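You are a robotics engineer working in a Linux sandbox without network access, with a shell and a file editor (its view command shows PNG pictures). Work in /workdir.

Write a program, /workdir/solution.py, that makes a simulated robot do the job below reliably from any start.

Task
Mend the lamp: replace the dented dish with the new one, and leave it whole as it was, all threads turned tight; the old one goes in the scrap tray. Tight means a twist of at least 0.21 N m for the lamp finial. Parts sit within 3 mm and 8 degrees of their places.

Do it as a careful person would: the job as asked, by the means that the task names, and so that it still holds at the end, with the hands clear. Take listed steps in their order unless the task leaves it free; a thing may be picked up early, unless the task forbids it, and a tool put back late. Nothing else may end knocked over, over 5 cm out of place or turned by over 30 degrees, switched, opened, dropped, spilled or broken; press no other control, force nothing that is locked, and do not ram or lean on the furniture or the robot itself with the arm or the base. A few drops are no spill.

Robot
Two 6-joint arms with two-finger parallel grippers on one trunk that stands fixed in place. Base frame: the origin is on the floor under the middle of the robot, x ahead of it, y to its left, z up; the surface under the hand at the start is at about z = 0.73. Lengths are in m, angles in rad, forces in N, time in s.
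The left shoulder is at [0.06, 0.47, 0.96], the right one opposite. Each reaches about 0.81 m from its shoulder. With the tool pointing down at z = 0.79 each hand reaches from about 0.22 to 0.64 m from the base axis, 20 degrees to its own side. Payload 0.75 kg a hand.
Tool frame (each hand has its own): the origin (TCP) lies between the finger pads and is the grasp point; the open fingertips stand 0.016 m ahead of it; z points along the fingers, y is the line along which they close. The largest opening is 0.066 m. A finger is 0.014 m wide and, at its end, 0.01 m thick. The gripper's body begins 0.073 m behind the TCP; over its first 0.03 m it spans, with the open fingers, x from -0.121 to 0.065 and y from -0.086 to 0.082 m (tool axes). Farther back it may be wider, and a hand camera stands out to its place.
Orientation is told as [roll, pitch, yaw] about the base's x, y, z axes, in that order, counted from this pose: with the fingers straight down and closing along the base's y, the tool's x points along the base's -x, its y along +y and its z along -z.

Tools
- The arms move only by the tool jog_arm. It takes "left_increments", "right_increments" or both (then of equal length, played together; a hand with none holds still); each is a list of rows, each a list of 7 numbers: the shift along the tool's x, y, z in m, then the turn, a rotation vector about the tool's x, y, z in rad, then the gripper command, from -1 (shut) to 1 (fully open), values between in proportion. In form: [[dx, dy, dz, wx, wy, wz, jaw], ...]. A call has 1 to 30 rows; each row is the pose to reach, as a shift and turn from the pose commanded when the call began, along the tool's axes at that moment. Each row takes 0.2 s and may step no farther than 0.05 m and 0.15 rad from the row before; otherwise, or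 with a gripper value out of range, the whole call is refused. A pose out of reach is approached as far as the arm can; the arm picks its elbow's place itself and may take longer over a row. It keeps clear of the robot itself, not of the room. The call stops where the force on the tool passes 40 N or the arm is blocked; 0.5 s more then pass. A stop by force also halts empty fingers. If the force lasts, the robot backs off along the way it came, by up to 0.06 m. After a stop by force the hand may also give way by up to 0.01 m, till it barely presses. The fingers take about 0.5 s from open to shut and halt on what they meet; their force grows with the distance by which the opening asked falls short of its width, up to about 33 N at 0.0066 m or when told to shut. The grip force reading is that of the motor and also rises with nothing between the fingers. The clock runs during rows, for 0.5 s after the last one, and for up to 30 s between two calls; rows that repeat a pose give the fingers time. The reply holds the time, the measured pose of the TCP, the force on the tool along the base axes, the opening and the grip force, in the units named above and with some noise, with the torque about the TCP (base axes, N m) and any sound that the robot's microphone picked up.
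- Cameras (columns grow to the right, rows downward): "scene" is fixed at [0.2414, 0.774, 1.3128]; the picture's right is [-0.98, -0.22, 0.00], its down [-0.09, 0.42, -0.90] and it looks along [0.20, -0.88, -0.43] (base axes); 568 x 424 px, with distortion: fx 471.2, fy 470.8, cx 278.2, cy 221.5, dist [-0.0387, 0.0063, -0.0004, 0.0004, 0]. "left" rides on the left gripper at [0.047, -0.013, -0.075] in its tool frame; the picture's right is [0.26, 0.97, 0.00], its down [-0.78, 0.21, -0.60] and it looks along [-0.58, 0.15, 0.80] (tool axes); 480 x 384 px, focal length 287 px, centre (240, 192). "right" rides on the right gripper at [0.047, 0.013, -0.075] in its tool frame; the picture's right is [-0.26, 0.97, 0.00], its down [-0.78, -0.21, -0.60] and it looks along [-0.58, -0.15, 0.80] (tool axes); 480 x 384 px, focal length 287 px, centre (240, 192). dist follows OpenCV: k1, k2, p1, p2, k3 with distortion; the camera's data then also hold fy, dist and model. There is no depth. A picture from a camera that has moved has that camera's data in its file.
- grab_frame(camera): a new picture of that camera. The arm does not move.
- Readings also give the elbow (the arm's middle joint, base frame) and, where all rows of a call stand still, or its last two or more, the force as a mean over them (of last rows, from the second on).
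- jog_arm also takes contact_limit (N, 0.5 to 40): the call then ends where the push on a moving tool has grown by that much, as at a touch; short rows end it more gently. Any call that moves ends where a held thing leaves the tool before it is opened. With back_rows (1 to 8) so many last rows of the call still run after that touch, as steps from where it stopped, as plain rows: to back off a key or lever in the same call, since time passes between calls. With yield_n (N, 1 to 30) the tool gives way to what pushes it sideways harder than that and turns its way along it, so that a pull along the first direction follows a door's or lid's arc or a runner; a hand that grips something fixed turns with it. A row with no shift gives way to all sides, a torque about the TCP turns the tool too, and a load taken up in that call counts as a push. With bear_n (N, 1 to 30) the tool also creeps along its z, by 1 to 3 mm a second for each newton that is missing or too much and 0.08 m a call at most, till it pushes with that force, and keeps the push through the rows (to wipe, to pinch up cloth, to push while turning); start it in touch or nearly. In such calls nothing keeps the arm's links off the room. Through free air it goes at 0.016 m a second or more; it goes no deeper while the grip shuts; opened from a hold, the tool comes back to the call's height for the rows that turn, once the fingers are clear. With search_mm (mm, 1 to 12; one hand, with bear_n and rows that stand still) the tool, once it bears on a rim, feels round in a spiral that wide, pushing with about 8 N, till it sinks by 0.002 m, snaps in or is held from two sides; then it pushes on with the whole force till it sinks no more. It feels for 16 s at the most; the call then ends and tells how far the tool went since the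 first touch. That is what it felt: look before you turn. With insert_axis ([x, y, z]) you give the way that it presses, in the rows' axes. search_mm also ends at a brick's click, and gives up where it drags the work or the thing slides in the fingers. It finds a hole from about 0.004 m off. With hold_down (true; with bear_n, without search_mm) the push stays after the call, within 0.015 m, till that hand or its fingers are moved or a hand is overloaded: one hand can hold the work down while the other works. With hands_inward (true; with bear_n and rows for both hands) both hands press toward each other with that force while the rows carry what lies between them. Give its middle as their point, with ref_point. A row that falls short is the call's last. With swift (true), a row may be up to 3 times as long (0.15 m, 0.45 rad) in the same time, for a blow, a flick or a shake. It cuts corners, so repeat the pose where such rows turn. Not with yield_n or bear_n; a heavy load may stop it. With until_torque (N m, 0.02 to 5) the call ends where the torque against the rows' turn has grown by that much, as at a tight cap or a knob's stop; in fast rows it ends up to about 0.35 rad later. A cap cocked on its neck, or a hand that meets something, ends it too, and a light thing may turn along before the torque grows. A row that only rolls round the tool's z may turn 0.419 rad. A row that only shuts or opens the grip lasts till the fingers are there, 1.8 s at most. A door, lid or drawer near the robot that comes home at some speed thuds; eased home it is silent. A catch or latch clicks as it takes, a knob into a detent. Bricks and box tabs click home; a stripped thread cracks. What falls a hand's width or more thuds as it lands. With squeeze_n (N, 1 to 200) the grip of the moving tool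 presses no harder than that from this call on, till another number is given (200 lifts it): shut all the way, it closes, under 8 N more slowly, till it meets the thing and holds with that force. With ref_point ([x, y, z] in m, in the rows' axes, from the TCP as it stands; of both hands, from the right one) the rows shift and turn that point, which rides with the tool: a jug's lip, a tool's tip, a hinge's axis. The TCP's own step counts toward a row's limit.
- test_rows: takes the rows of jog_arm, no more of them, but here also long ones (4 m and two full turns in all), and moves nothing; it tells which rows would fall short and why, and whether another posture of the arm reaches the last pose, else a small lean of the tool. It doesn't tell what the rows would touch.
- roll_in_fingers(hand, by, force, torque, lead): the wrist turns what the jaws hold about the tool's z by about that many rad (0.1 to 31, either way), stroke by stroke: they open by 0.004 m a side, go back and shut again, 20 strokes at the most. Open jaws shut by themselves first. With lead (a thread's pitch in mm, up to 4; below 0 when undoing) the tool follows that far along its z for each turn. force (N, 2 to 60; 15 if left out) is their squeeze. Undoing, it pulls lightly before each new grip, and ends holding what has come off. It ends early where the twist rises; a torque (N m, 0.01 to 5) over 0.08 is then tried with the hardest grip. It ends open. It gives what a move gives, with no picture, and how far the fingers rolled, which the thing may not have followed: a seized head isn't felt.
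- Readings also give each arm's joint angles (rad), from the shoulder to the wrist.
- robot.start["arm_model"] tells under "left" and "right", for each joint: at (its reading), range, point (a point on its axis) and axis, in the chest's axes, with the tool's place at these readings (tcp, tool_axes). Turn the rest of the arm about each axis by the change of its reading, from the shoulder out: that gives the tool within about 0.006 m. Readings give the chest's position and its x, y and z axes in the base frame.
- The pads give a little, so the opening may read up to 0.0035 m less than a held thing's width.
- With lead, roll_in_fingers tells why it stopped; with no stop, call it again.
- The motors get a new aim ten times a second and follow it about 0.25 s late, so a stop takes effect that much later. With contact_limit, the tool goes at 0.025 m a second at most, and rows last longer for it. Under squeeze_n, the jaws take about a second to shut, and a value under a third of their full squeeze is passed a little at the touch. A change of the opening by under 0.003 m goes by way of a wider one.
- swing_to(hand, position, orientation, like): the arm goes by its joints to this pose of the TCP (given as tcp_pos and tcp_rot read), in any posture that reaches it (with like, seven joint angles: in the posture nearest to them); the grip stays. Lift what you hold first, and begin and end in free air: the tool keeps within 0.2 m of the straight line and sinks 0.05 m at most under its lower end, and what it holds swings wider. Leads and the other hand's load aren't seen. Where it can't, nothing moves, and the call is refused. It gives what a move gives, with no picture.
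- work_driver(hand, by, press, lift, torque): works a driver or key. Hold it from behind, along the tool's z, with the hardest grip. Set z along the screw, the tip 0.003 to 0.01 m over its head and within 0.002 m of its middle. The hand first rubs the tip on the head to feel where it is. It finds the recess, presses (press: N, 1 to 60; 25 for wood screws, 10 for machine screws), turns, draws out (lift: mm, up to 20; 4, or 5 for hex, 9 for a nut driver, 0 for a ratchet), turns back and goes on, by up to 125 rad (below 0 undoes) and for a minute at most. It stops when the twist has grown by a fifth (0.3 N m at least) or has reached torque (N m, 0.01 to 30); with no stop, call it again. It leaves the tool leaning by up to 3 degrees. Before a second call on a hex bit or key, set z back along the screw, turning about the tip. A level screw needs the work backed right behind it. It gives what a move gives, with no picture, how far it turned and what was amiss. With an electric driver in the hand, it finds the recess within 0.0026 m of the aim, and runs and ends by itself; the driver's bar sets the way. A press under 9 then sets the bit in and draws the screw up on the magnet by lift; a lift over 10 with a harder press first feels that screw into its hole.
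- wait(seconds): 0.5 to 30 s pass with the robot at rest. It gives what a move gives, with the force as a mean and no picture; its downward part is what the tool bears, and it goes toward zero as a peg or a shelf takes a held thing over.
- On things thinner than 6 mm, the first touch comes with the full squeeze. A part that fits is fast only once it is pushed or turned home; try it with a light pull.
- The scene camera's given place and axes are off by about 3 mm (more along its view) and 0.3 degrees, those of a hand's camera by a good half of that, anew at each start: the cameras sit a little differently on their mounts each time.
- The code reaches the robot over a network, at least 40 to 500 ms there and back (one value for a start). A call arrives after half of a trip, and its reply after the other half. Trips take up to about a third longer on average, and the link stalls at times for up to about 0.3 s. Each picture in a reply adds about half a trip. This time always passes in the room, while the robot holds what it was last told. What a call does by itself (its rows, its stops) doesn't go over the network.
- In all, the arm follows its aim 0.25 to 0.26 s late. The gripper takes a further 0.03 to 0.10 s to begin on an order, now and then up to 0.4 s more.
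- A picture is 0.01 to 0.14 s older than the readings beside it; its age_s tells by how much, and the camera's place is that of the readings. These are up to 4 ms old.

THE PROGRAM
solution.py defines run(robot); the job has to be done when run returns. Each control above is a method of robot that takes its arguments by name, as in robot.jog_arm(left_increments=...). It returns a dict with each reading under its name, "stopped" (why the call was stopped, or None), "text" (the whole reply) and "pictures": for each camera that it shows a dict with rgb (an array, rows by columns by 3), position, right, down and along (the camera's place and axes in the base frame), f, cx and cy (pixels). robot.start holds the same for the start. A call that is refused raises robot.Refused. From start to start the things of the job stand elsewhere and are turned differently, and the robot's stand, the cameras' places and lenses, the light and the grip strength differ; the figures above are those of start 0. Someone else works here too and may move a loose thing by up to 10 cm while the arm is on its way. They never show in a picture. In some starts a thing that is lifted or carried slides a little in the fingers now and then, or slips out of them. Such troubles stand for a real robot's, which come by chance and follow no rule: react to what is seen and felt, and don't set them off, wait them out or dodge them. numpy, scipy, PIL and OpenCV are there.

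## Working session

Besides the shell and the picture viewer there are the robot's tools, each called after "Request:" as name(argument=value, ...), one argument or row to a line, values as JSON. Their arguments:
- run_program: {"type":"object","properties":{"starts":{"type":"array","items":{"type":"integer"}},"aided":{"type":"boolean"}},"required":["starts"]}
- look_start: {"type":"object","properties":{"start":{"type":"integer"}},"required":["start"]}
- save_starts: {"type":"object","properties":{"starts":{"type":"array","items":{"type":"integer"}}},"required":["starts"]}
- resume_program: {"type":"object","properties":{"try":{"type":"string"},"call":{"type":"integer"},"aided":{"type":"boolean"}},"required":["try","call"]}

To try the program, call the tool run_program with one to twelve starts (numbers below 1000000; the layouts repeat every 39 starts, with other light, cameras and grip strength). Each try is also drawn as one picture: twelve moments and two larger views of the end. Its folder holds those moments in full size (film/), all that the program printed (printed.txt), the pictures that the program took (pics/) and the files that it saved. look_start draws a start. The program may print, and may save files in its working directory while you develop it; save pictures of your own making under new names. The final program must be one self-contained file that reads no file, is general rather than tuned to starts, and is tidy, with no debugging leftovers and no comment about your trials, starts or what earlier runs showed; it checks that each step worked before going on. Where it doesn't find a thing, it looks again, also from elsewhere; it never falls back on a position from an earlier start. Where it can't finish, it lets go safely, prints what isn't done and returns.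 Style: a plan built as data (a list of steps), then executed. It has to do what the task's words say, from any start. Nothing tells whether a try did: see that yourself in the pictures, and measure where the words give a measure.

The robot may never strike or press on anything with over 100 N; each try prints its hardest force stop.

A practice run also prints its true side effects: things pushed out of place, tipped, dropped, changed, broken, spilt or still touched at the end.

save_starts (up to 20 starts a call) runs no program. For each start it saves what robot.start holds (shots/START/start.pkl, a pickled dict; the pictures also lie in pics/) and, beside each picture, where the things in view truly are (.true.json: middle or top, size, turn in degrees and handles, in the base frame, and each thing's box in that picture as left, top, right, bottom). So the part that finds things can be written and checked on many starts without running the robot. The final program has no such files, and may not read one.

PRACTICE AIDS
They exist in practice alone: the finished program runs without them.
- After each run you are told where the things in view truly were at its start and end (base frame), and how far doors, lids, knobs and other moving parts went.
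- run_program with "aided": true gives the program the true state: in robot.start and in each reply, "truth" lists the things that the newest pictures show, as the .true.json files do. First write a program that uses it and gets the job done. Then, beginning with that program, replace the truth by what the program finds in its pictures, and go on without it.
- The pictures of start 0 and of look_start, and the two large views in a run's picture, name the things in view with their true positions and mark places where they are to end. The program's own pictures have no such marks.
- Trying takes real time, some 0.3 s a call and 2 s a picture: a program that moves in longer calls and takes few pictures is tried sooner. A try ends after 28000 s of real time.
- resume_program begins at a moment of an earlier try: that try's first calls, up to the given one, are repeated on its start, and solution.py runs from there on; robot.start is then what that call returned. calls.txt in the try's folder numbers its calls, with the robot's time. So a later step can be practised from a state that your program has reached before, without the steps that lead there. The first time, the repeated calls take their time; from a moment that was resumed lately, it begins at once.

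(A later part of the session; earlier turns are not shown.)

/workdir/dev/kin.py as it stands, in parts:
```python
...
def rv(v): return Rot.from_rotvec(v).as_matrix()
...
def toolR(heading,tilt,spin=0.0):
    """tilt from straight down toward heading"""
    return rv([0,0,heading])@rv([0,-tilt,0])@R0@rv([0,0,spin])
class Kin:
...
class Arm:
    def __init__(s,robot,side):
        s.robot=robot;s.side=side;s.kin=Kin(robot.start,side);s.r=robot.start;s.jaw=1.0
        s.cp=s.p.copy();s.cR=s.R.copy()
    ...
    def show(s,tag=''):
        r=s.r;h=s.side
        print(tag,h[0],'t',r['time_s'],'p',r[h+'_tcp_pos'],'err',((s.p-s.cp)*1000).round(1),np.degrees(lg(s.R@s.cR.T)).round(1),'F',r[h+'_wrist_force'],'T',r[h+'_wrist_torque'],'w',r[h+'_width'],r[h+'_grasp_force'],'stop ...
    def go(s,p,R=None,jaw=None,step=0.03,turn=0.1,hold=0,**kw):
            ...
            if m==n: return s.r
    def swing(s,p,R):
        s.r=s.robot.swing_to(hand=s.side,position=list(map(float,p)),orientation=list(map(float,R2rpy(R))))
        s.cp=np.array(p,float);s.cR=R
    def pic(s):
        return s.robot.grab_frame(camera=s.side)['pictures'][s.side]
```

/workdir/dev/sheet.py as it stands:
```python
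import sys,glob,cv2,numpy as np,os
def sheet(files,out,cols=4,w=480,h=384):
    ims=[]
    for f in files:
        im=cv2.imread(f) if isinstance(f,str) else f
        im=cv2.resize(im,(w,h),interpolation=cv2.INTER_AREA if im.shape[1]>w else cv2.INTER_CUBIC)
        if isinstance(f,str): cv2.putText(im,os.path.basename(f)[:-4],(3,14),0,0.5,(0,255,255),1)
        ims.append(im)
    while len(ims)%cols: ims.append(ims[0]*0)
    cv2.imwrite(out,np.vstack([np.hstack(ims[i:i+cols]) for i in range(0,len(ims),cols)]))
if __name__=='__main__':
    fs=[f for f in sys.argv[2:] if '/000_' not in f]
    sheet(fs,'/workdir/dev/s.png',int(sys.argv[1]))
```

View /workdir/dev/s.png

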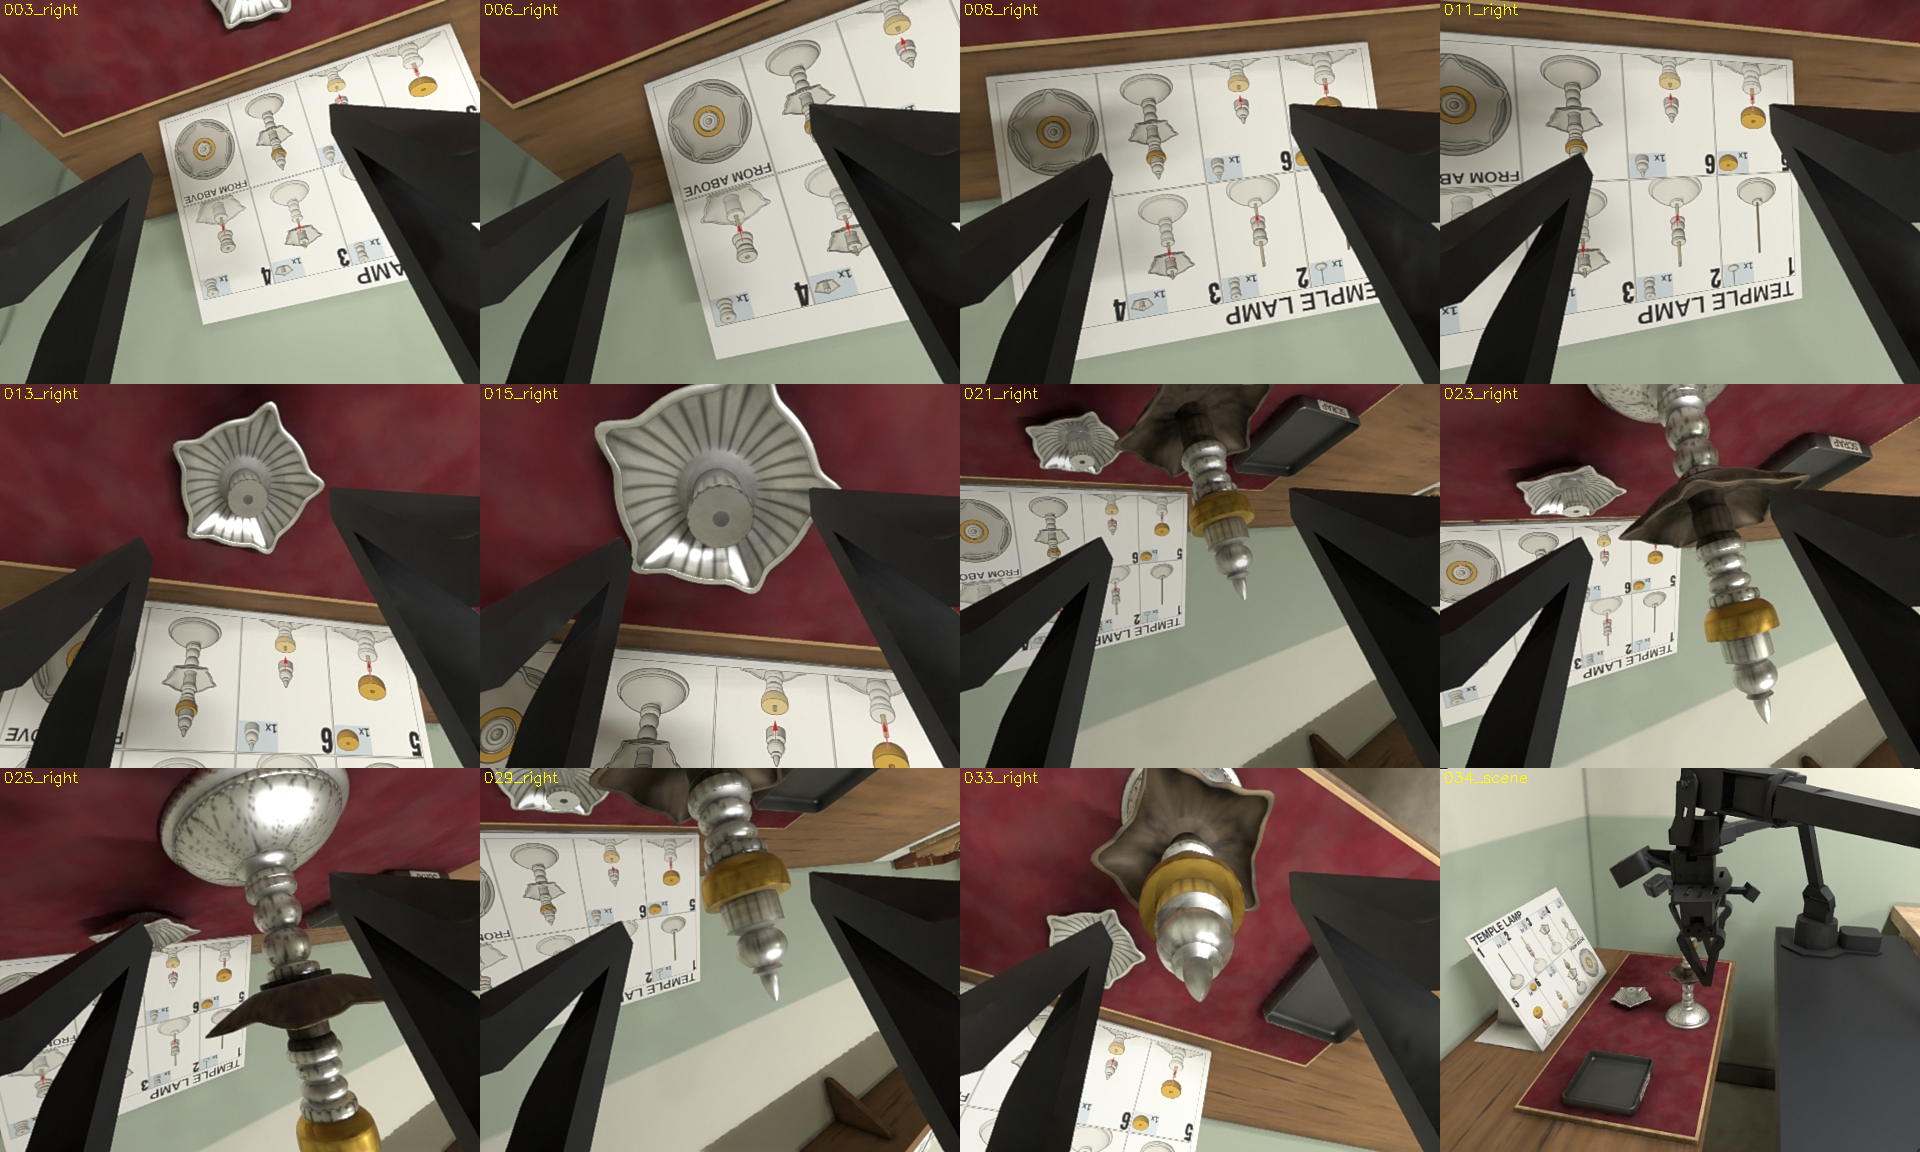

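```bash
cd /workdir; python3 -c "
import cv2,numpy as np
g=lambda n:cv2.resize(cv2.imread(f'runs/005_start0/pics/{n}_right.png')[::-1,::-1],None,fx=2,fy=2,interpolation=cv2.INTER_CUBIC)
cv2.imwrite('dev/s.png',np.vstack([np.hstack([g('008'),g('023')]),np.hstack([g('025'),g('029')])]))"; cat runs/005_start0/calls.txt | tail -12
```

```text
17 24.4 s grab_frame
18 26.0 s jog_arm
19 26.4 s grab_frame
20 28.0 s jog_arm
21 28.4 s grab_frame
22 30.4 s jog_arm
23 31.8 s jog_arm
24 32.2 s grab_frame
25 33.7 s jog_arm
26 36.6 s jog_arm
27 36.9 s grab_frame
28 37.5 s grab_frame
```

View /workdir/dev/s.png

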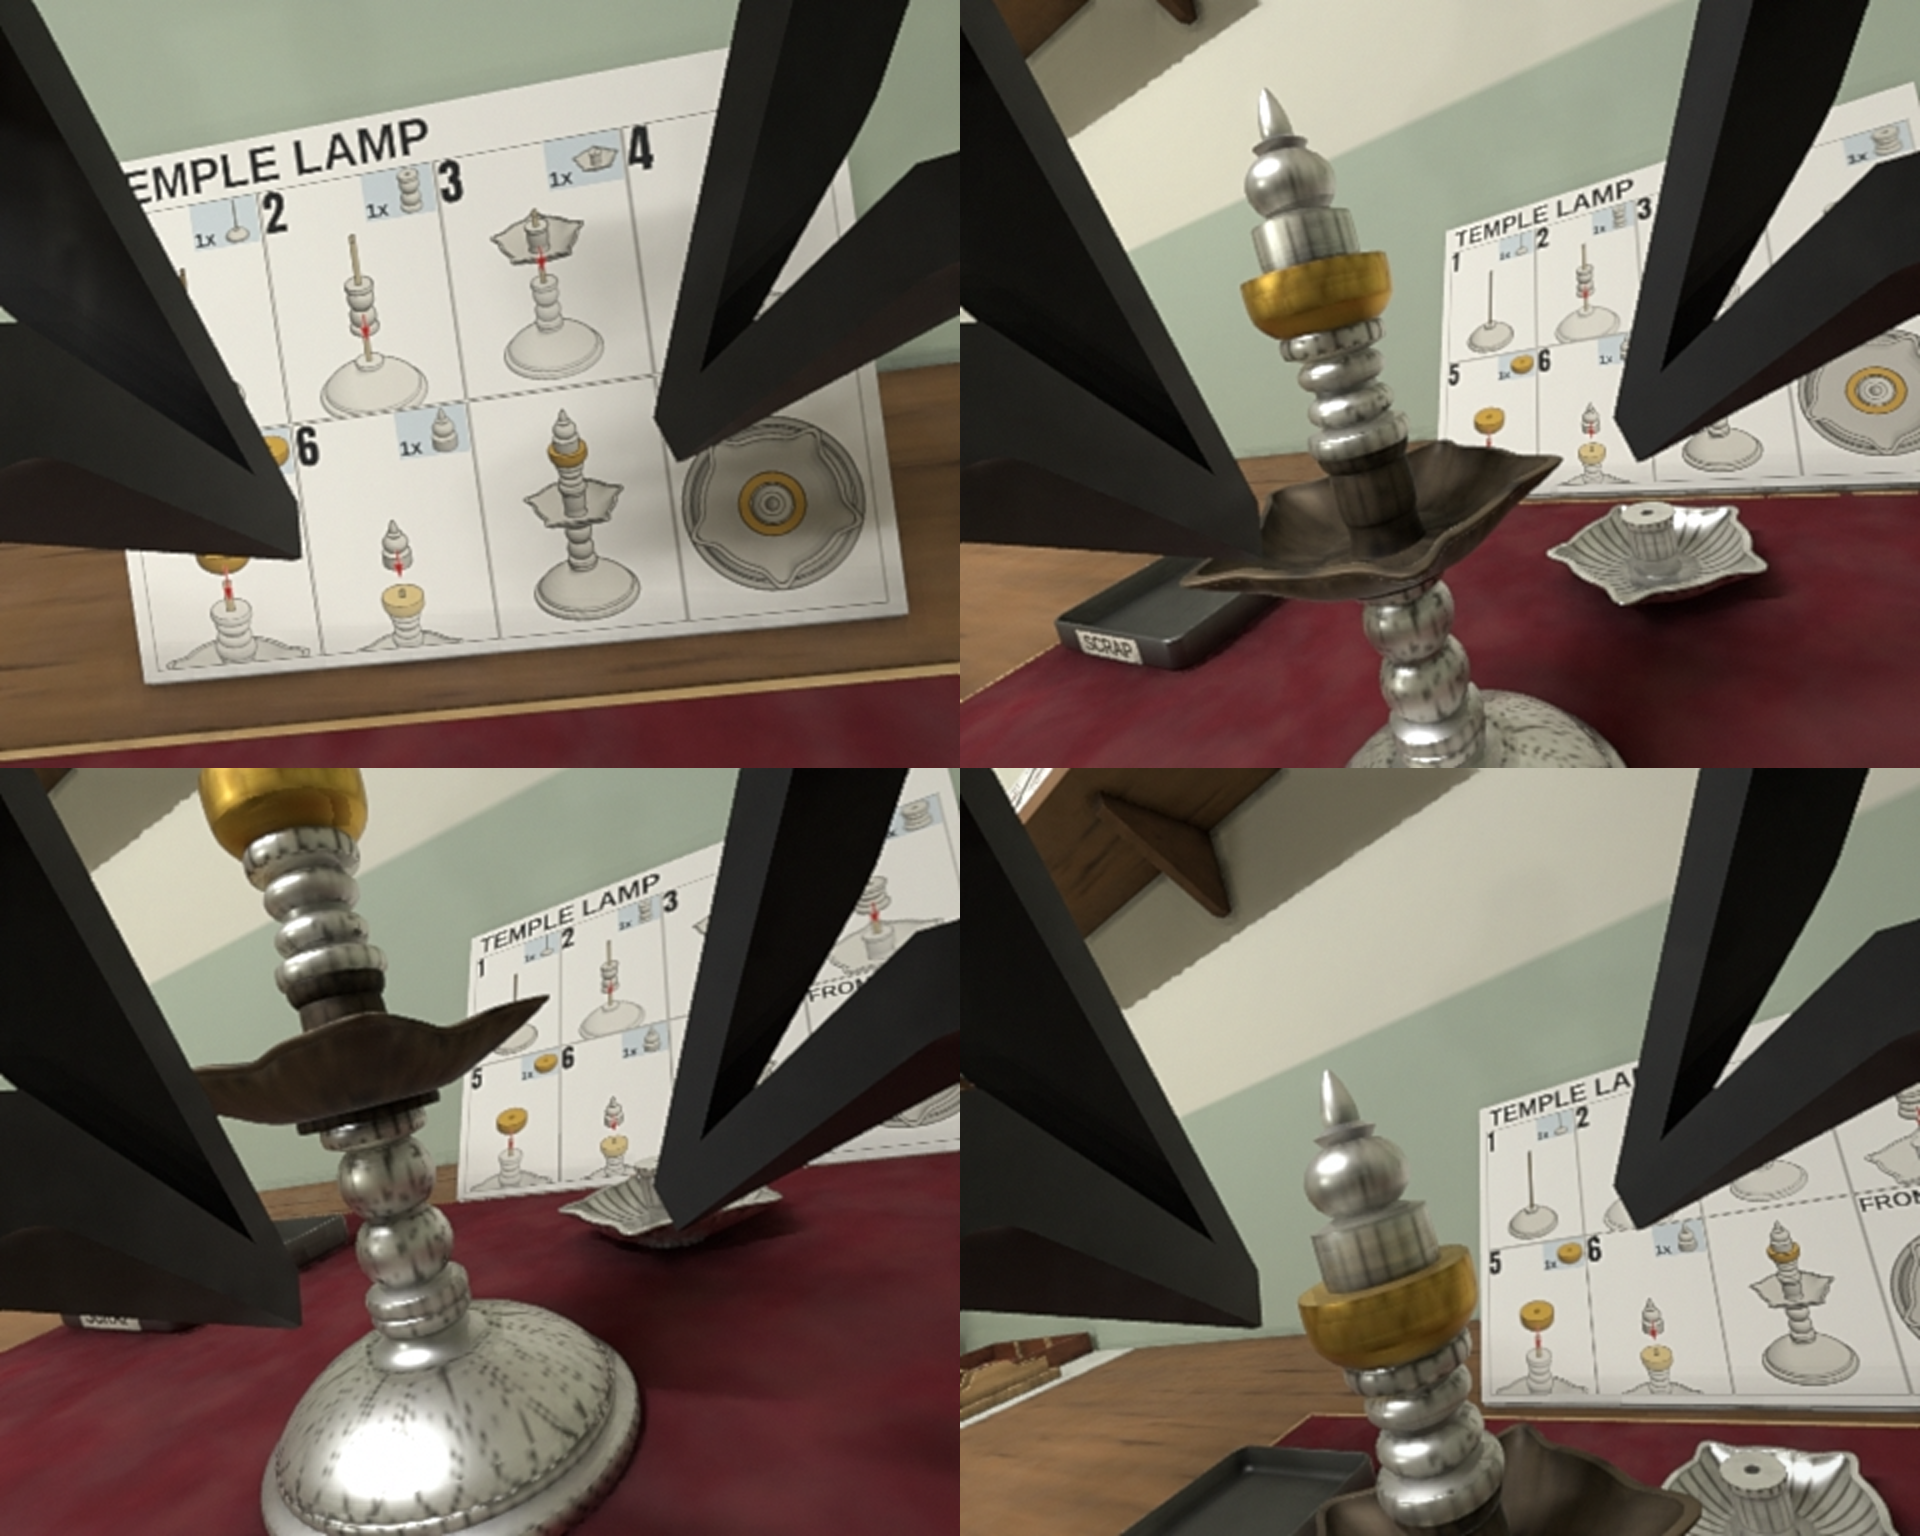

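```bash
cd /workdir; cat > dev/ov.py <<'E'
import json,cv2,numpy as np,sys
def load(f):
    c=json.load(open(f[:-4]+'.json')); c['rgb']=cv2.imread(f)[:,:,::-1].copy(); return c
def proj(c,P):
    R=np.array([c['right'],c['down'],c['along']]); Q=(np.asarray(P)-c['position'])@R.T
    return Q[...,:2]/Q[...,2:]*c['f']+[c['cx'],c['cy']],Q[...,2]
def circ(x,y,z,r):
    a=np.linspace(0,2*np.pi,80); return np.c_[x+r*np.cos(a),y+r*np.sin(a),np.full(80,z)]
if __name__=='__main__':
  from sheet import sheet
  ims=[]
  for n in ('000_right','000_left','013_right','015_right','021_right','023_right','025_right','033_right'):
    c=load(f'runs/005_start0/pics/{n}.png'); im=c['rgb'][:,:,::-1].copy()
    L=[circ(.403,-.126,z,r) for z,r in ((.745,.058),(.941,.0215),(.956,.0145),(.993,.001))]+[circ(.57,-.162,.785,.014),circ(.57,-.162,.785,.003)]
    B=np.array([[-1,-1],[1,-1],[1,1],[-1,1],[-1,-1]])*[.185,.37]+[.499,-.115]
    L+=[np.linspace(np.r_[B[i],.745],np.r_[B[i+1],.745],100) for i in range(4)]
    for P in L:
        u,z=proj(c,P)
        for p in u[(z>0.02)&(np.abs(u).max(1)<2000)]: cv2.circle(im,tuple(np.round(p).astype(int)),1,(0,255,0),-1)
    ims.append(im)
  sheet(ims,'dev/s.png')
E
python3 dev/ov.py
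```

```text
(no output)
```

View /workdir/dev/s.png

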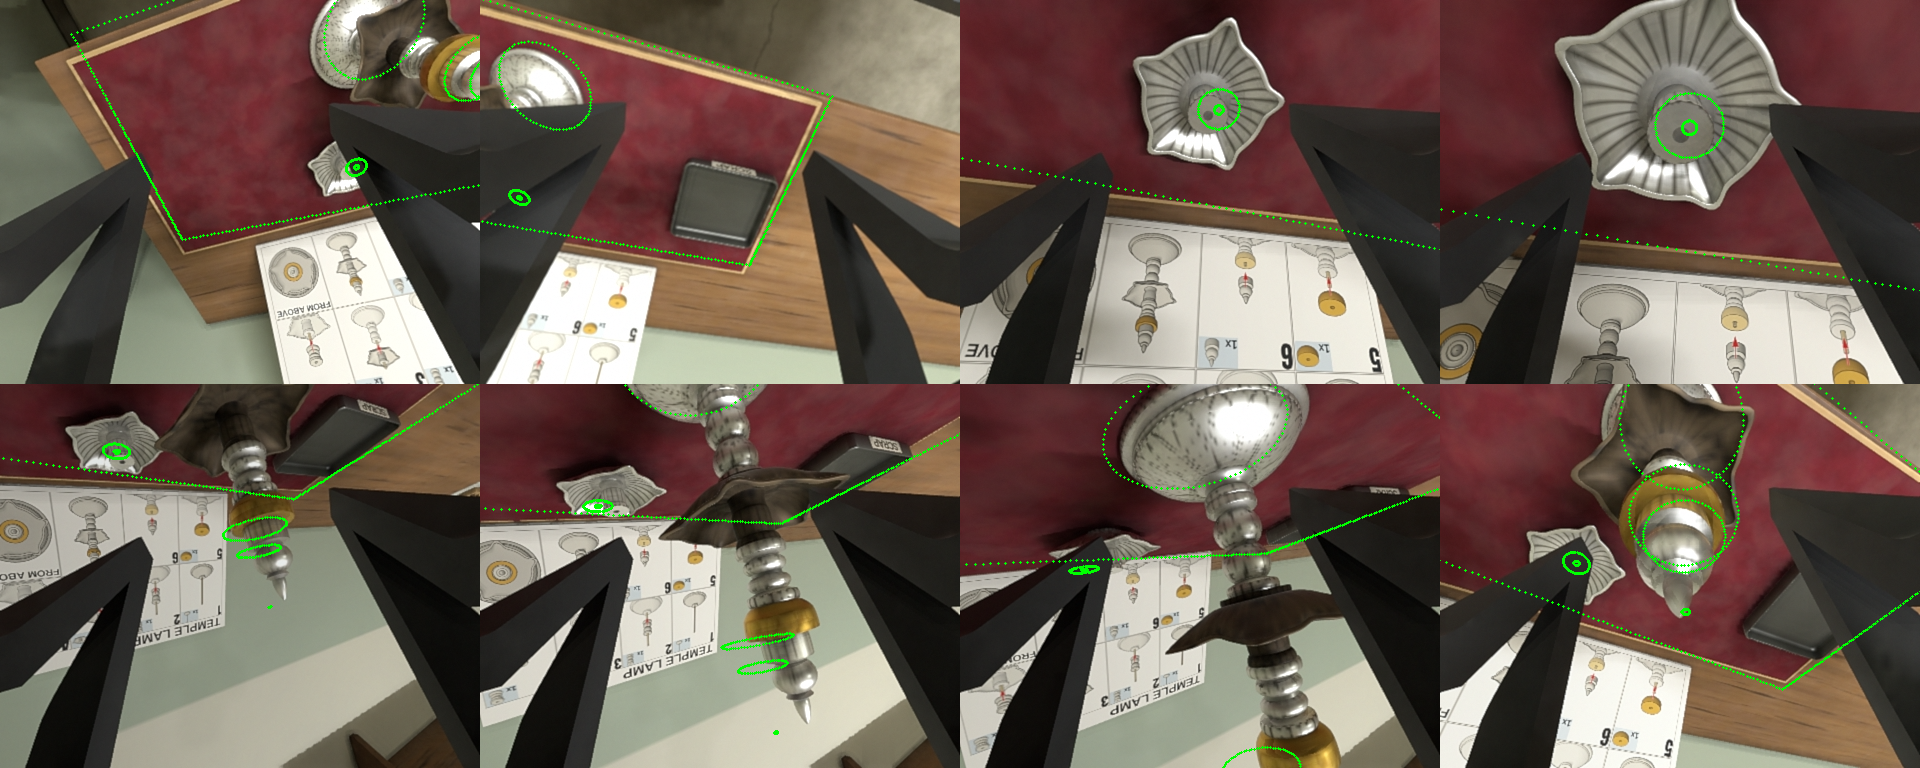

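```bash
cd /workdir; cat >> dev/kin.py <<'E'
def tr(robot,names=None,cam='scene',r=None):
    r=r or robot.grab_frame(camera=cam)
    for t in r['truth']:
        if 'centre' in t and (names is None and t['name'] not in('scrap tray','red work board','leaflet') or names and t['name'] in names):
            print('     ',t['name'],t['centre'],'yaw',t['yaw'],'tilt',t['tilt'],{k:v for k,v in t.items() if k not in('name','centre','yaw','tilt','size','foot_top_z','box')} or '')
    return {t['name']:t for t in r['truth'] if 'centre' in t}
def extra(r):
    return [l for l in r['text'].split('\n') if not l.startswith(('left_','right_','chest','time_s','left joints','right joints'))]
E
cat > solution.py <<'E'
import sys; sys.path.insert(0,'/workdir/dev')
from kin import *
def run(robot):
    a=Arm(robot,'right'); b=Arm(robot,'left')
    b.go([0.3,0.3,1.1])
    R=toolR(0.785,0); c=np.array([.403,-.126,0])-0.003*R[:,1]
    a.go(c+[0,0,1.04],R);a.show();print(extra(a.r));a.pic()
    a.go(c+[0,0,0.961],R);a.show()
    a.go(a.cp+(c+[0,0,0.961]-a.p));a.show();a.pic()
    a.go(a.cp,jaw=-1,squeeze_n=10);a.show();a.pic();tr(robot)
    for i in range(4):
        a.r=robot.roll_in_fingers(hand='right',by=-3.0,lead=-1.0,force=25);a.show();print(extra(a.r),a.q);a.pic();tr(robot)
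E
```

```text
(no output)
```

Request:
run_program(
  starts=[0],
  aided=true,
)

```text
start 0: the program ran to its end; ended at 180 s after 21 calls; force stops 0; side effects: none; picture: runs/006_start0/film.png
truly, at the start (base frame, m): lamp foot middle [0.403, -0.126, 0.847], turned -45.0 degrees; long stem middle [0.403, -0.126, 0.818], turned -45.0 degrees; dish middle [0.57, -0.162, 0.765], turned -94.0 degrees; short stem middle [0.403, -0.126, 0.905], turned -45.0 degrees; lotus collar middle [0.403, -0.126, 0.932], turned -45.0 degrees; lamp finial middle [0.403, -0.126, 0.967], turned -45.0 degrees; dented dish middle [0.403, -0.126, 0.867], turned -45.0 degrees; scrap tray top [0.512, 0.16, 0.749], turned -90.0 degrees; red work board middle [0.499, -0.115, 0.737], turned -90.0 degrees; scrap tray middle [0.512, 0.16, 0.757], turned -90.0 degrees
truly, at the end (base frame, m): lamp foot middle [0.395, -0.125, 0.847], turned -37.0 degrees; long stem middle [0.395, -0.125, 0.818], turned -37.0 degrees; dish middle [0.57, -0.162, 0.765], turned -94.0 degrees; short stem middle [0.395, -0.125, 0.905], turned -37.0 degrees; lotus collar middle [0.395, -0.125, 0.932], turned -37.0 degrees; lamp finial middle [0.395, -0.125, 0.969], turned -132.0 degrees; dented dish middle [0.395, -0.125, 0.867], turned -37.0 degrees; scrap tray top [0.512, 0.16, 0.749], turned -90.0 degrees; red work board middle [0.499, -0.115, 0.737], turned -90.0 degrees; scrap tray middle [0.512, 0.16, 0.757], turned -90.0 degrees; leaflet middle [0.814, -0.133, 0.863], turned -90.0 degrees
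0.0] w 0.0283 22.2 stop the arm has no room for the strokes
['fingers rolled: -2.234', 'strokes: 6', 'stopped: the arm has no room for the strokes'] [ 0.794  0.475  0.     1.229 -0.009  1.45  -3.061]
      lamp foot [0.399, -0.125, 0.847] yaw -41.0 tilt 0 
      long stem [0.399, -0.125, 0.818] yaw -41.0 tilt 0 
      dish [0.57, -0.162, 0.765] yaw -94.0 tilt 0 
      short stem [0.399, -0.125, 0.905] yaw -41.0 tilt 0 
      lotus collar [0.399, -0.125, 0.932] yaw -41.0 tilt 0 
      lamp finial [0.399, -0.125, 0.967] yaw 81.0 tilt 0 
      dented dish [0.399, -0.125, 0.867] yaw -41.0 tilt 0 
 r t 122.2 p [0.3985, -0.1247, 0.962] err [-5.6  3.2  6. ] [-0.5  1.4 47.7] F [1.0, 2.2, 1.1] T [-0.23, 0.04, 0.03] w 0.0659 0.2 stop None
['fingers rolled: -3.002', 'strokes: 4'] [ 0.794  0.478  0.     1.218  0.     1.471 -0.824]
      lamp foot [0.395, -0.124, 0.847] yaw -38.0 tilt 0 
      long stem [0.395, -0.125, 0.818] yaw -38.0 tilt 0 
      dish [0.57, -0.162, 0.765] yaw -94.0 tilt 0 
      short stem [0.395, -0.125, 0.905] yaw -38.0 tilt 0 
      lotus collar [0.395, -0.124, 0.932] yaw -37.0 tilt 0 
      lamp finial [0.395, -0.124, 0.968] yaw -111.0 tilt 0 
      dented dish [0.395, -0.125, 0.867] yaw -38.0 tilt 0 
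 r t 143.2 p [0.3986, -0.1247, 0.9619] err [-5.5  3.2  5.9] [ 0.2  1.6 98.7] F [-0.6, 0.1, 0.2] T [0.14, 0.01, 0.0] w 0.0444 0.1 stop None
['fingers rolled: -3.002', 'strokes: 3'] [ 0.794  0.478  0.     1.218  0.002  1.47  -1.712]
      lamp foot [0.395, -0.124, 0.847] yaw -37.0 tilt 0 
      long stem [0.395, -0.125, 0.818] yaw -37.0 tilt 0 
      dish [0.57, -0.162, 0.765] yaw -94.0 tilt 0 
      short stem [0.395, -0.125, 0.905] yaw -37.0 tilt 0 
      lotus collar [0.395, -0.125, 0.932] yaw -37.0 tilt 0 
      lamp finial [0.395, -0.124, 0.968] yaw 60.0 tilt 0 
      dented dish [0.395, -0.125, 0.867] yaw -37.0 tilt 0 
 r t 179.2 p [0.3989, -0.1252, 0.9621] err [-5.2  2.7  6.1] [-0.2  1.7 88.9] F [0.1, 0.2, -1.2] T [0.12, -0.01, -0.03] w 0.0654 0.1 stop None
['fingers rolled: -3.002', 'strokes: 3'] [ 0.794  0.478  0.     1.215 -0.003  1.475 -1.541]
      lamp foot [0.395, -0.125, 0.847] yaw -37.0 tilt 0 
      long stem [0.395, -0.125, 0.818] yaw -37.0 tilt 0 
      dish [0.57, -0.162, 0.765] yaw -94.0 tilt 0 
      short stem [0.395, -0.125, 0.905] yaw -37.0 tilt 0 
      lotus collar [0.395, -0.125, 0.932] yaw -37.0 tilt 0 
      lamp finial [0.395, -0.125, 0.969] yaw -132.0 tilt 0 
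      dented dish [0.395, -0.125, 0.867] yaw -37.0 tilt 0
```

```bash
cd /workdir; head -18 runs/006_start0/printed.txt; python3 dev/sheet.py 4 runs/006_start0/pics/*.png
```

```text
 r t 4.9 p [0.404, -0.1299, 1.0389] err [-1.1 -1.8 -1.1] [-0.2 -0.  -0.2] F [-8.4, -7.2, -5.1] T [0.13, -0.09, -0.03] w 0.066 0.0 stop None
[]
 r t 6.9 p [0.4061, -0.1283, 0.966] err [ 1.  -0.2  5. ] [ 0.1 -0.4 -0.2] F [0.5, 0.4, 2.6] T [-0.09, 0.18, -0.06] w 0.066 0.1 stop None
 r t 8.0 p [0.4056, -0.1281, 0.9609] err [ 1.5 -0.2  4.9] [ 0.1 -0.4 -0.2] F [1.5, 1.2, 2.7] T [-0.12, 0.2, -0.02] w 0.066 0.0 stop None
 r t 12.0 p [0.4043, -0.1278, 0.9588] err [0.2 0.1 2.8] [ 0.  -0.2 -0.1] F [-1.6, -1.6, 2.6] T [0.02, -0.07, 0.03] w 0.0289 9.6 stop None
      lamp foot [0.403, -0.126, 0.847] yaw -45.0 tilt 0 
      long stem [0.403, -0.126, 0.818] yaw -45.0 tilt 0 
      dish [0.57, -0.162, 0.765] yaw -94.0 tilt 0 
      short stem [0.403, -0.126, 0.905] yaw -45.0 tilt 0 
      lotus collar [0.403, -0.126, 0.932] yaw -45.0 tilt 0 
      lamp finial [0.403, -0.126, 0.967] yaw -45.0 tilt 0 
      dented dish [0.403, -0.126, 0.867] yaw -45.0 tilt 0 
 r t 54.9 p [0.4016, -0.1256, 0.96] err [-2.5  2.3  4. ] [1.000e-01 1.400e+00 1.758e+02] F [0.3, -1.3, 0.6] T [0.12, 0.04, 0.0] w 0.0283 22.2 stop the arm has no room for the strokes
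['fingers rolled: -2.234', 'strokes: 6', 'stopped: the arm has no room for the strokes'] [ 0.794  0.475  0.     1.229 -0.009  1.45  -3.061]
      lamp foot [0.399, -0.125, 0.847] yaw -41.0 tilt 0 
      long stem [0.399, -0.125, 0.818] yaw -41.0 tilt 0 
      dish [0.57, -0.162, 0.765] yaw -94.0 tilt 0 
      short stem [0.399, -0.125, 0.905] yaw -41.0 tilt 0 
```

View /workdir/dev/s.png

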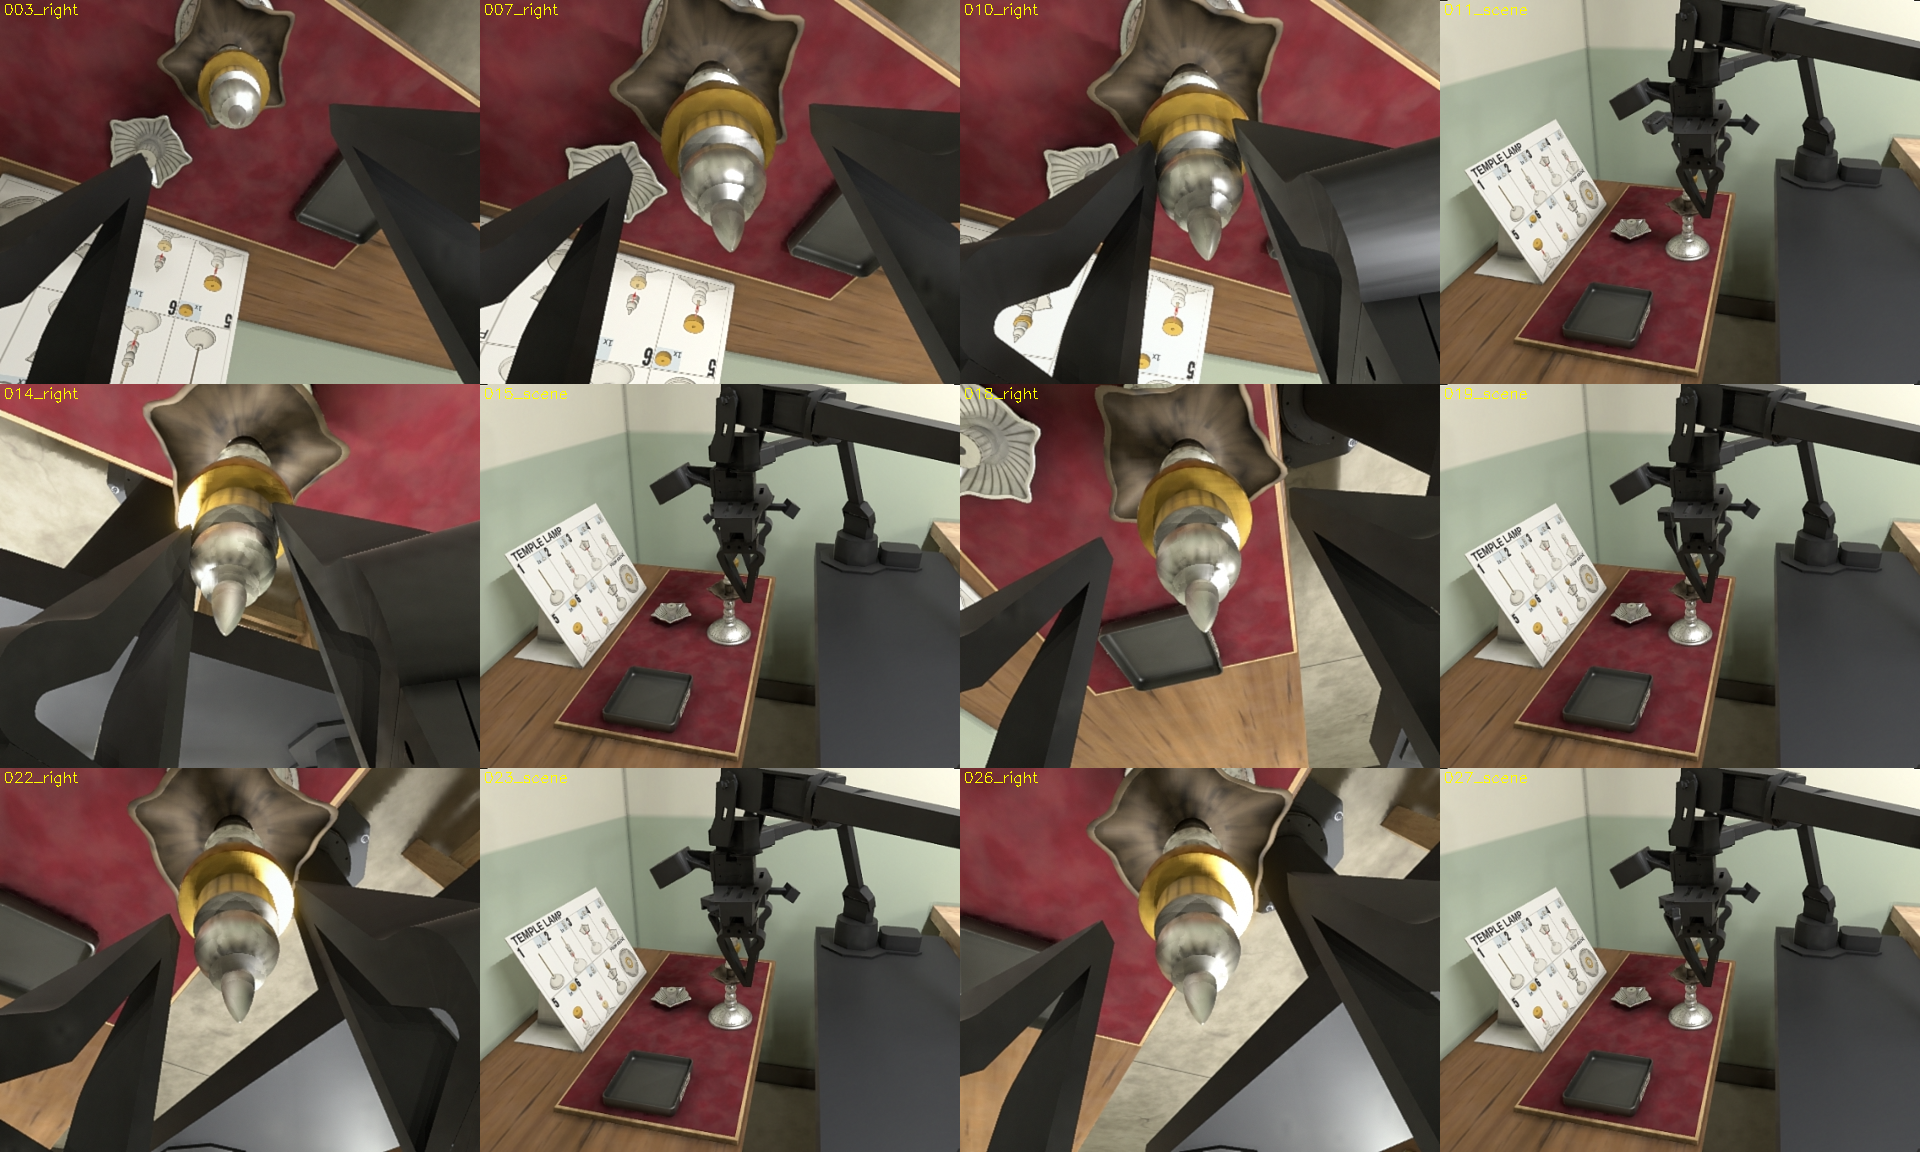

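```bash
cd /workdir; python3 - <<'E'
s=open('dev/kin.py').read()
s=s.replace("s.kin=Kin(robot.start,side)","s.kin=Kin(robot.start if 'arm_model' in robot.start else __import__('pickle').load(open('/workdir/shots/0/start.pkl','rb')),side)")
s=s.replace("    def swing(s","""    def roll(s,ang,dz=0,rate=0.4,**kw):
        n=int(np.ceil(abs(ang)/rate))
        rows=[[0,0,dz*k/n,0,0,ang*k/n,s.jaw] for k in range(1,n+1)]
        s.r=s.robot.jog_arm(**{s.side+'_increments':rows},**kw)
        if s.r['stopped']: s.cp=s.p.copy();s.cR=s.R.copy()
        else: s.cp=s.cp+s.cR[:,2]*dz;s.cR=s.cR@rv([0,0,ang])
    def grip(s,w,**kw):
        s.jaw=float(np.clip(w/0.033-1,-1,1))
        s.r=s.robot.jog_arm(**{s.side+'_increments':[[0,0,0,0,0,0,s.jaw]]},**kw)
    def swing(s""")
open('dev/kin.py','w').write(s)
E
cat > solution.py <<'E'
import sys; sys.path.insert(0,'/workdir/dev')
from kin import *
import time
def run(robot):
    print(robot.start.keys())
    a=Arm(robot,'right'); t0=time.time()
    N=['lamp foot','lamp finial','lotus collar']
    for i in range(6):
        a.grip(0.045);a.roll(2.8-a.q[6]);a.show('back');print(extra(a.r))
        a.grip(0,squeeze_n=15);a.show('grip')
        a.roll(-5.6,-0.0009);a.show('turn');print(extra(a.r));tr(robot,N,'right')
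        p=a.cp.copy()
        a.go(p+[0,0,0.012],step=0.002,contact_limit=3);a.show('pull');print(extra(a.r));T=tr(robot,N,'right')
        if T['lamp finial']['centre'][2]-T['lamp foot']['centre'][2]>0.129: break
        a.go(p);a.show('down')
    print(time.time()-t0)
E
```

```text
(no output)
```

Request:
resume_program(
  try="runs/006_start0",
  call=21,
  aided=true,
)

```text
start 0: the program ran to its end; ended at 288 s after 48 calls; force stops 0; side effects: ol finial is still touched; picture: runs/007_start0/film.png
truly, at the start (base frame, m): lamp foot middle [0.403, -0.126, 0.847], turned -45.0 degrees; long stem middle [0.403, -0.126, 0.818], turned -45.0 degrees; dish middle [0.57, -0.162, 0.765], turned -94.0 degrees; short stem middle [0.403, -0.126, 0.905], turned -45.0 degrees; lotus collar middle [0.403, -0.126, 0.932], turned -45.0 degrees; lamp finial middle [0.403, -0.126, 0.967], turned -45.0 degrees; dented dish middle [0.403, -0.126, 0.867], turned -45.0 degrees; scrap tray top [0.512, 0.16, 0.749], turned -90.0 degrees; red work board middle [0.499, -0.115, 0.737], turned -90.0 degrees; scrap tray middle [0.512, 0.16, 0.757], turned -90.0 degrees
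truly, at the end (base frame, m): lamp foot middle [0.393, -0.123, 0.847], turned -29.0 degrees; long stem middle [0.394, -0.124, 0.818], turned -28.0 degrees; dish middle [0.57, -0.162, 0.765], turned -94.0 degrees; short stem middle [0.394, -0.124, 0.905], turned -28.0 degrees; lotus collar middle [0.393, -0.124, 0.932], turned -28.0 degrees; lamp finial middle [0.394, -0.123, 0.975], turned 16.0 degrees; dented dish middle [0.394, -0.124, 0.867], turned -28.0 degrees; scrap tray top [0.512, 0.16, 0.749], turned -90.0 degrees; red work board middle [0.499, -0.115, 0.737], turned -90.0 degrees; scrap tray middle [0.512, 0.16, 0.757], turned -90.0 degrees; leaflet middle [0.814, -0.133, 0.863], turned -90.0 degrees
turn r t 269.8 p [0.3968, -0.1234, 0.9643] err [ 0.4  0.3 -3.5] [-0.   0.   0.3] F [1.9, 1.6, -2.3] T [0.01, -0.12, 0.01] w 0.0282 15.8 stop None
[]
      lamp foot [0.393, -0.123, 0.847] yaw -29.0 tilt 0 
      lotus collar [0.393, -0.124, 0.932] yaw -28.0 tilt 0 
      lamp finial [0.393, -0.124, 0.973] yaw 54.0 tilt 3 
pull r t 271.9 p [0.3973, -0.1231, 0.9646] err [0. 0. 0.] [0. 0. 0.] F [4.4, 4.7, 1.4] T [-0.25, 0.12, 0.01] w 0.0282 15.8 stop stopped in row 3 (right hand): the force on the tool changed by as much as was asked; the commanded pose now lies on the row's line, as far along as the tool got
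["stopped in row 3 (right hand): the force on the tool changed by as much as was asked; the commanded pose now lies on the row's line, as far along as the tool got"]
      lamp foot [0.393, -0.123, 0.847] yaw -29.0 tilt 0 
      lotus collar [0.393, -0.124, 0.932] yaw -28.0 tilt 0 
      lamp finial [0.394, -0.124, 0.974] yaw 54.0 tilt 3 
down r t 273.5 p [0.3973, -0.1231, 0.9644] err [ 0.9  0.6 -3.4] [0. 0. 0.] F [3.1, 3.4, 0.5] T [0.07, -0.19, 0.03] w 0.0282 15.9 stop None
back r t 278.5 p [0.396, -0.1234, 0.9645] err [-0.4  0.3 -3.3] [-0.1  0.2  0.2] F [2.4, 3.2, -1.0] T [0.01, -0.03, -0.01] w 0.0454 0.0 stop None
[]
grip r t 280.4 p [0.3963, -0.1237, 0.9643] err [-0.1 -0.  -3.5] [-0.1  0.2 -0.1] F [-0.4, 0.1, 0.2] T [0.12, -0.23, -0.04] w 0.0285 12.3 stop None
turn r t 284.0 p [0.3962, -0.1235, 0.9653] err [-0.2  0.1 -3.4] [-0.1  0.1 -0.5] F [-1.7, -2.8, -3.9] T [0.2, -0.15, 0.0] w 0.0285 12.0 stop None
[]
      lamp foot [0.393, -0.123, 0.847] yaw -29.0 tilt 0 
      lotus collar [0.393, -0.124, 0.932] yaw -28.0 tilt 0 
      lamp finial [0.394, -0.123, 0.974] yaw 16.0 tilt 2 
pull r t 286.1 p [0.3962, -0.1236, 0.967] err [0. 0. 0.] [0. 0. 0.] F [3.5, 3.6, 0.5] T [-0.15, 0.18, 0.0] w 0.0285 12.3 stop stopped in row 3 (right hand): the force on the tool changed by as much as was asked; the commanded pose now lies on the row's line, as far along as the tool got
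["stopped in row 3 (right hand): the force on the tool changed by as much as was asked; the commanded pose now lies on the row's line, as far along as the tool got"]
      lamp foot [0.393, -0.123, 0.847] yaw -29.0 tilt 0 
      lotus collar [0.393, -0.124, 0.932] yaw -28.0 tilt 0 
      lamp finial [0.394, -0.123, 0.975] yaw 16.0 tilt 2 
down r t 287.7 p [0.3961, -0.1236, 0.9669] err [-0.3  0.  -1.8] [0. 0. 0.] F [1.4, 1.0, 0.1] T [0.01, 0.04, -0.03] w 0.0285 12.2 stop None
134.83595371246338
```

```bash
cd /workdir; grep -v "^\[" runs/007_start0/printed.txt | grep -v -e collar -e "^back" -e "^grip"| cut -c1-175; python3 dev/sheet.py 4 runs/007_start0/pics/*right.png
```

```text
dict_keys(['stopped', 'text', 'time_s', 'left_tcp_pos', 'left_tcp_rot', 'left_wrist_force', 'left_wrist_torque', 'left_width', 'left_grasp_force', 'left_joint angles', 'left_e
turn r t 211.2 p [0.3952, -0.1242, 0.9638] err [-1.2 -0.4 -0.4] [-0.3  0.1 -0.3] F [2.1, 3.4, 1.2] T [-0.32, 0.07, -0.05] w 0.0282 15.8 stop None
      lamp foot [0.392, -0.124, 0.847] yaw -34.0 tilt 0 
      lamp finial [0.392, -0.124, 0.97] yaw -142.0 tilt 0 
pull r t 213.2 p [0.3952, -0.1242, 0.9637] err [0. 0. 0.] [0. 0. 0.] F [5.0, 5.5, 5.6] T [-0.35, 0.09, -0.01] w 0.0282 15.6 stop stopped in row 3 (right hand): the force on th
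      lamp foot [0.392, -0.124, 0.847] yaw -34.0 tilt 0 
      lamp finial [0.392, -0.124, 0.97] yaw -142.0 tilt 0 
down r t 214.8 p [0.3952, -0.1241, 0.9638] err [-1.2 -0.3 -0.4] [0.  0.  0.1] F [-5.2, -5.5, -0.6] T [-0.06, -0.22, -0.06] w 0.0282 15.8 stop None
turn r t 226.1 p [0.3967, -0.1238, 0.965] err [ 0.3 -0.1 -0.1] [ 0.2 -0.1 -0.6] F [-4.1, -3.3, -1.9] T [-0.13, 0.15, 0.0] w 0.0283 12.0 stop None
      lamp foot [0.392, -0.124, 0.847] yaw -34.0 tilt 0 
      lamp finial [0.392, -0.124, 0.97] yaw 176.0 tilt 0 
pull r t 228.2 p [0.3966, -0.1237, 0.9651] err [0. 0. 0.] [0. 0. 0.] F [2.5, 1.9, -0.1] T [-0.19, 0.22, -0.07] w 0.0282 16.9 stop stopped in row 3 (right hand): the force on t
      lamp foot [0.392, -0.124, 0.847] yaw -34.0 tilt 0 
      lamp finial [0.392, -0.124, 0.97] yaw 176.0 tilt 0 
down r t 229.9 p [0.3967, -0.1237, 0.9651] err [0.3 0.  0. ] [-0.1 -0.1  0.1] F [-0.4, -0.9, 0.0] T [-0.09, 0.11, -0.09] w 0.0282 15.8 stop None
turn r t 240.5 p [0.3966, -0.1239, 0.9653] err [ 0.2 -0.2 -0.7] [-0.1 -0.1 -0.2] F [-5.0, -4.5, 0.0] T [-0.1, -0.19, -0.03] w 0.0286 12.8 stop None
      lamp foot [0.392, -0.124, 0.847] yaw -34.0 tilt 0 
      lamp finial [0.392, -0.124, 0.971] yaw 135.0 tilt 0 
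pull r t 242.6 p [0.3965, -0.1239, 0.9653] err [0. 0. 0.] [0. 0. 0.] F [1.5, 2.1, 1.6] T [-0.31, 0.12, -0.04] w 0.0286 12.0 stop stopped in row 3 (right hand): the force on th
      lamp foot [0.392, -0.124, 0.847] yaw -34.0 tilt 0 
      lamp finial [0.392, -0.124, 0.971] yaw 135.0 tilt 0 
down r t 244.2 p [0.3966, -0.1239, 0.9654] err [ 0.2 -0.2 -0.6] [0. 0. 0.] F [-5.7, -5.8, -4.1] T [-0.04, -0.26, 0.02] w 0.0286 12.0 stop None
turn r t 255.1 p [0.3978, -0.1236, 0.9668] err [ 1.4  0.1 -0.1] [ 0.1 -0.1 -0.6] F [-4.2, -4.8, 0.4] T [0.01, -0.04, -0.02] w 0.0284 12.0 stop None
      lamp foot [0.394, -0.124, 0.847] yaw -29.0 tilt 0 
      lamp finial [0.393, -0.124, 0.972] yaw 93.0 tilt 0 
pull r t 257.1 p [0.3976, -0.1231, 0.9669] err [0. 0. 0.] [0. 0. 0.] F [1.1, 0.7, -0.7] T [-0.24, 0.13, -0.03] w 0.0284 12.7 stop stopped in row 3 (right hand): the force on t
      lamp foot [0.394, -0.123, 0.847] yaw -29.0 tilt 0 
      lamp finial [0.393, -0.124, 0.972] yaw 93.0 tilt 0 
down r t 258.8 p [0.3979, -0.123, 0.9667] err [ 1.5  0.7 -0.2] [ 0.1 -0.1 -0.1] F [5.3, 6.0, 3.8] T [-0.21, 0.16, -0.03] w 0.0284 11.9 stop None
turn r t 269.8 p [0.3968, -0.1234, 0.9643] err [ 0.4  0.3 -3.5] [-0.   0.   0.3] F [1.9, 1.6, -2.3] T [0.01, -0.12, 0.01] w 0.0282 15.8 stop None
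      lamp foot [0.393, -0.123, 0.847] yaw -29.0 tilt 0 
      lamp finial [0.393, -0.124, 0.973] yaw 54.0 tilt 3 
pull r t 271.9 p [0.3973, -0.1231, 0.9646] err [0. 0. 0.] [0. 0. 0.] F [4.4, 4.7, 1.4] T [-0.25, 0.12, 0.01] w 0.0282 15.8 stop stopped in row 3 (right hand): the force on the
      lamp foot [0.393, -0.123, 0.847] yaw -29.0 tilt 0 
      lamp finial [0.394, -0.124, 0.974] yaw 54.0 tilt 3 
down r t 273.5 p [0.3973, -0.1231, 0.9644] err [ 0.9  0.6 -3.4] [0. 0. 0.] F [3.1, 3.4, 0.5] T [0.07, -0.19, 0.03] w 0.0282 15.9 stop None
turn r t 284.0 p [0.3962, -0.1235, 0.9653] err [-0.2  0.1 -3.4] [-0.1  0.1 -0.5] F [-1.7, -2.8, -3.9] T [0.2, -0.15, 0.0] w 0.0285 12.0 stop None
      lamp foot [0.393, -0.123, 0.847] yaw -29.0 tilt 0 
      lamp finial [0.394, -0.123, 0.974] yaw 16.0 tilt 2 
pull r t 286.1 p [0.3962, -0.1236, 0.967] err [0. 0. 0.] [0. 0. 0.] F [3.5, 3.6, 0.5] T [-0.15, 0.18, 0.0] w 0.0285 12.3 stop stopped in row 3 (right hand): the force on the t
      lamp foot [0.393, -0.123, 0.847] yaw -29.0 tilt 0 
      lamp finial [0.394, -0.123, 0.975] yaw 16.0 tilt 2 
down r t 287.7 p [0.3961, -0.1236, 0.9669] err [-0.3  0.  -1.8] [0. 0. 0.] F [1.4, 1.0, 0.1] T [0.01, 0.04, -0.03] w 0.0285 12.2 stop None
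134.83595371246338
```

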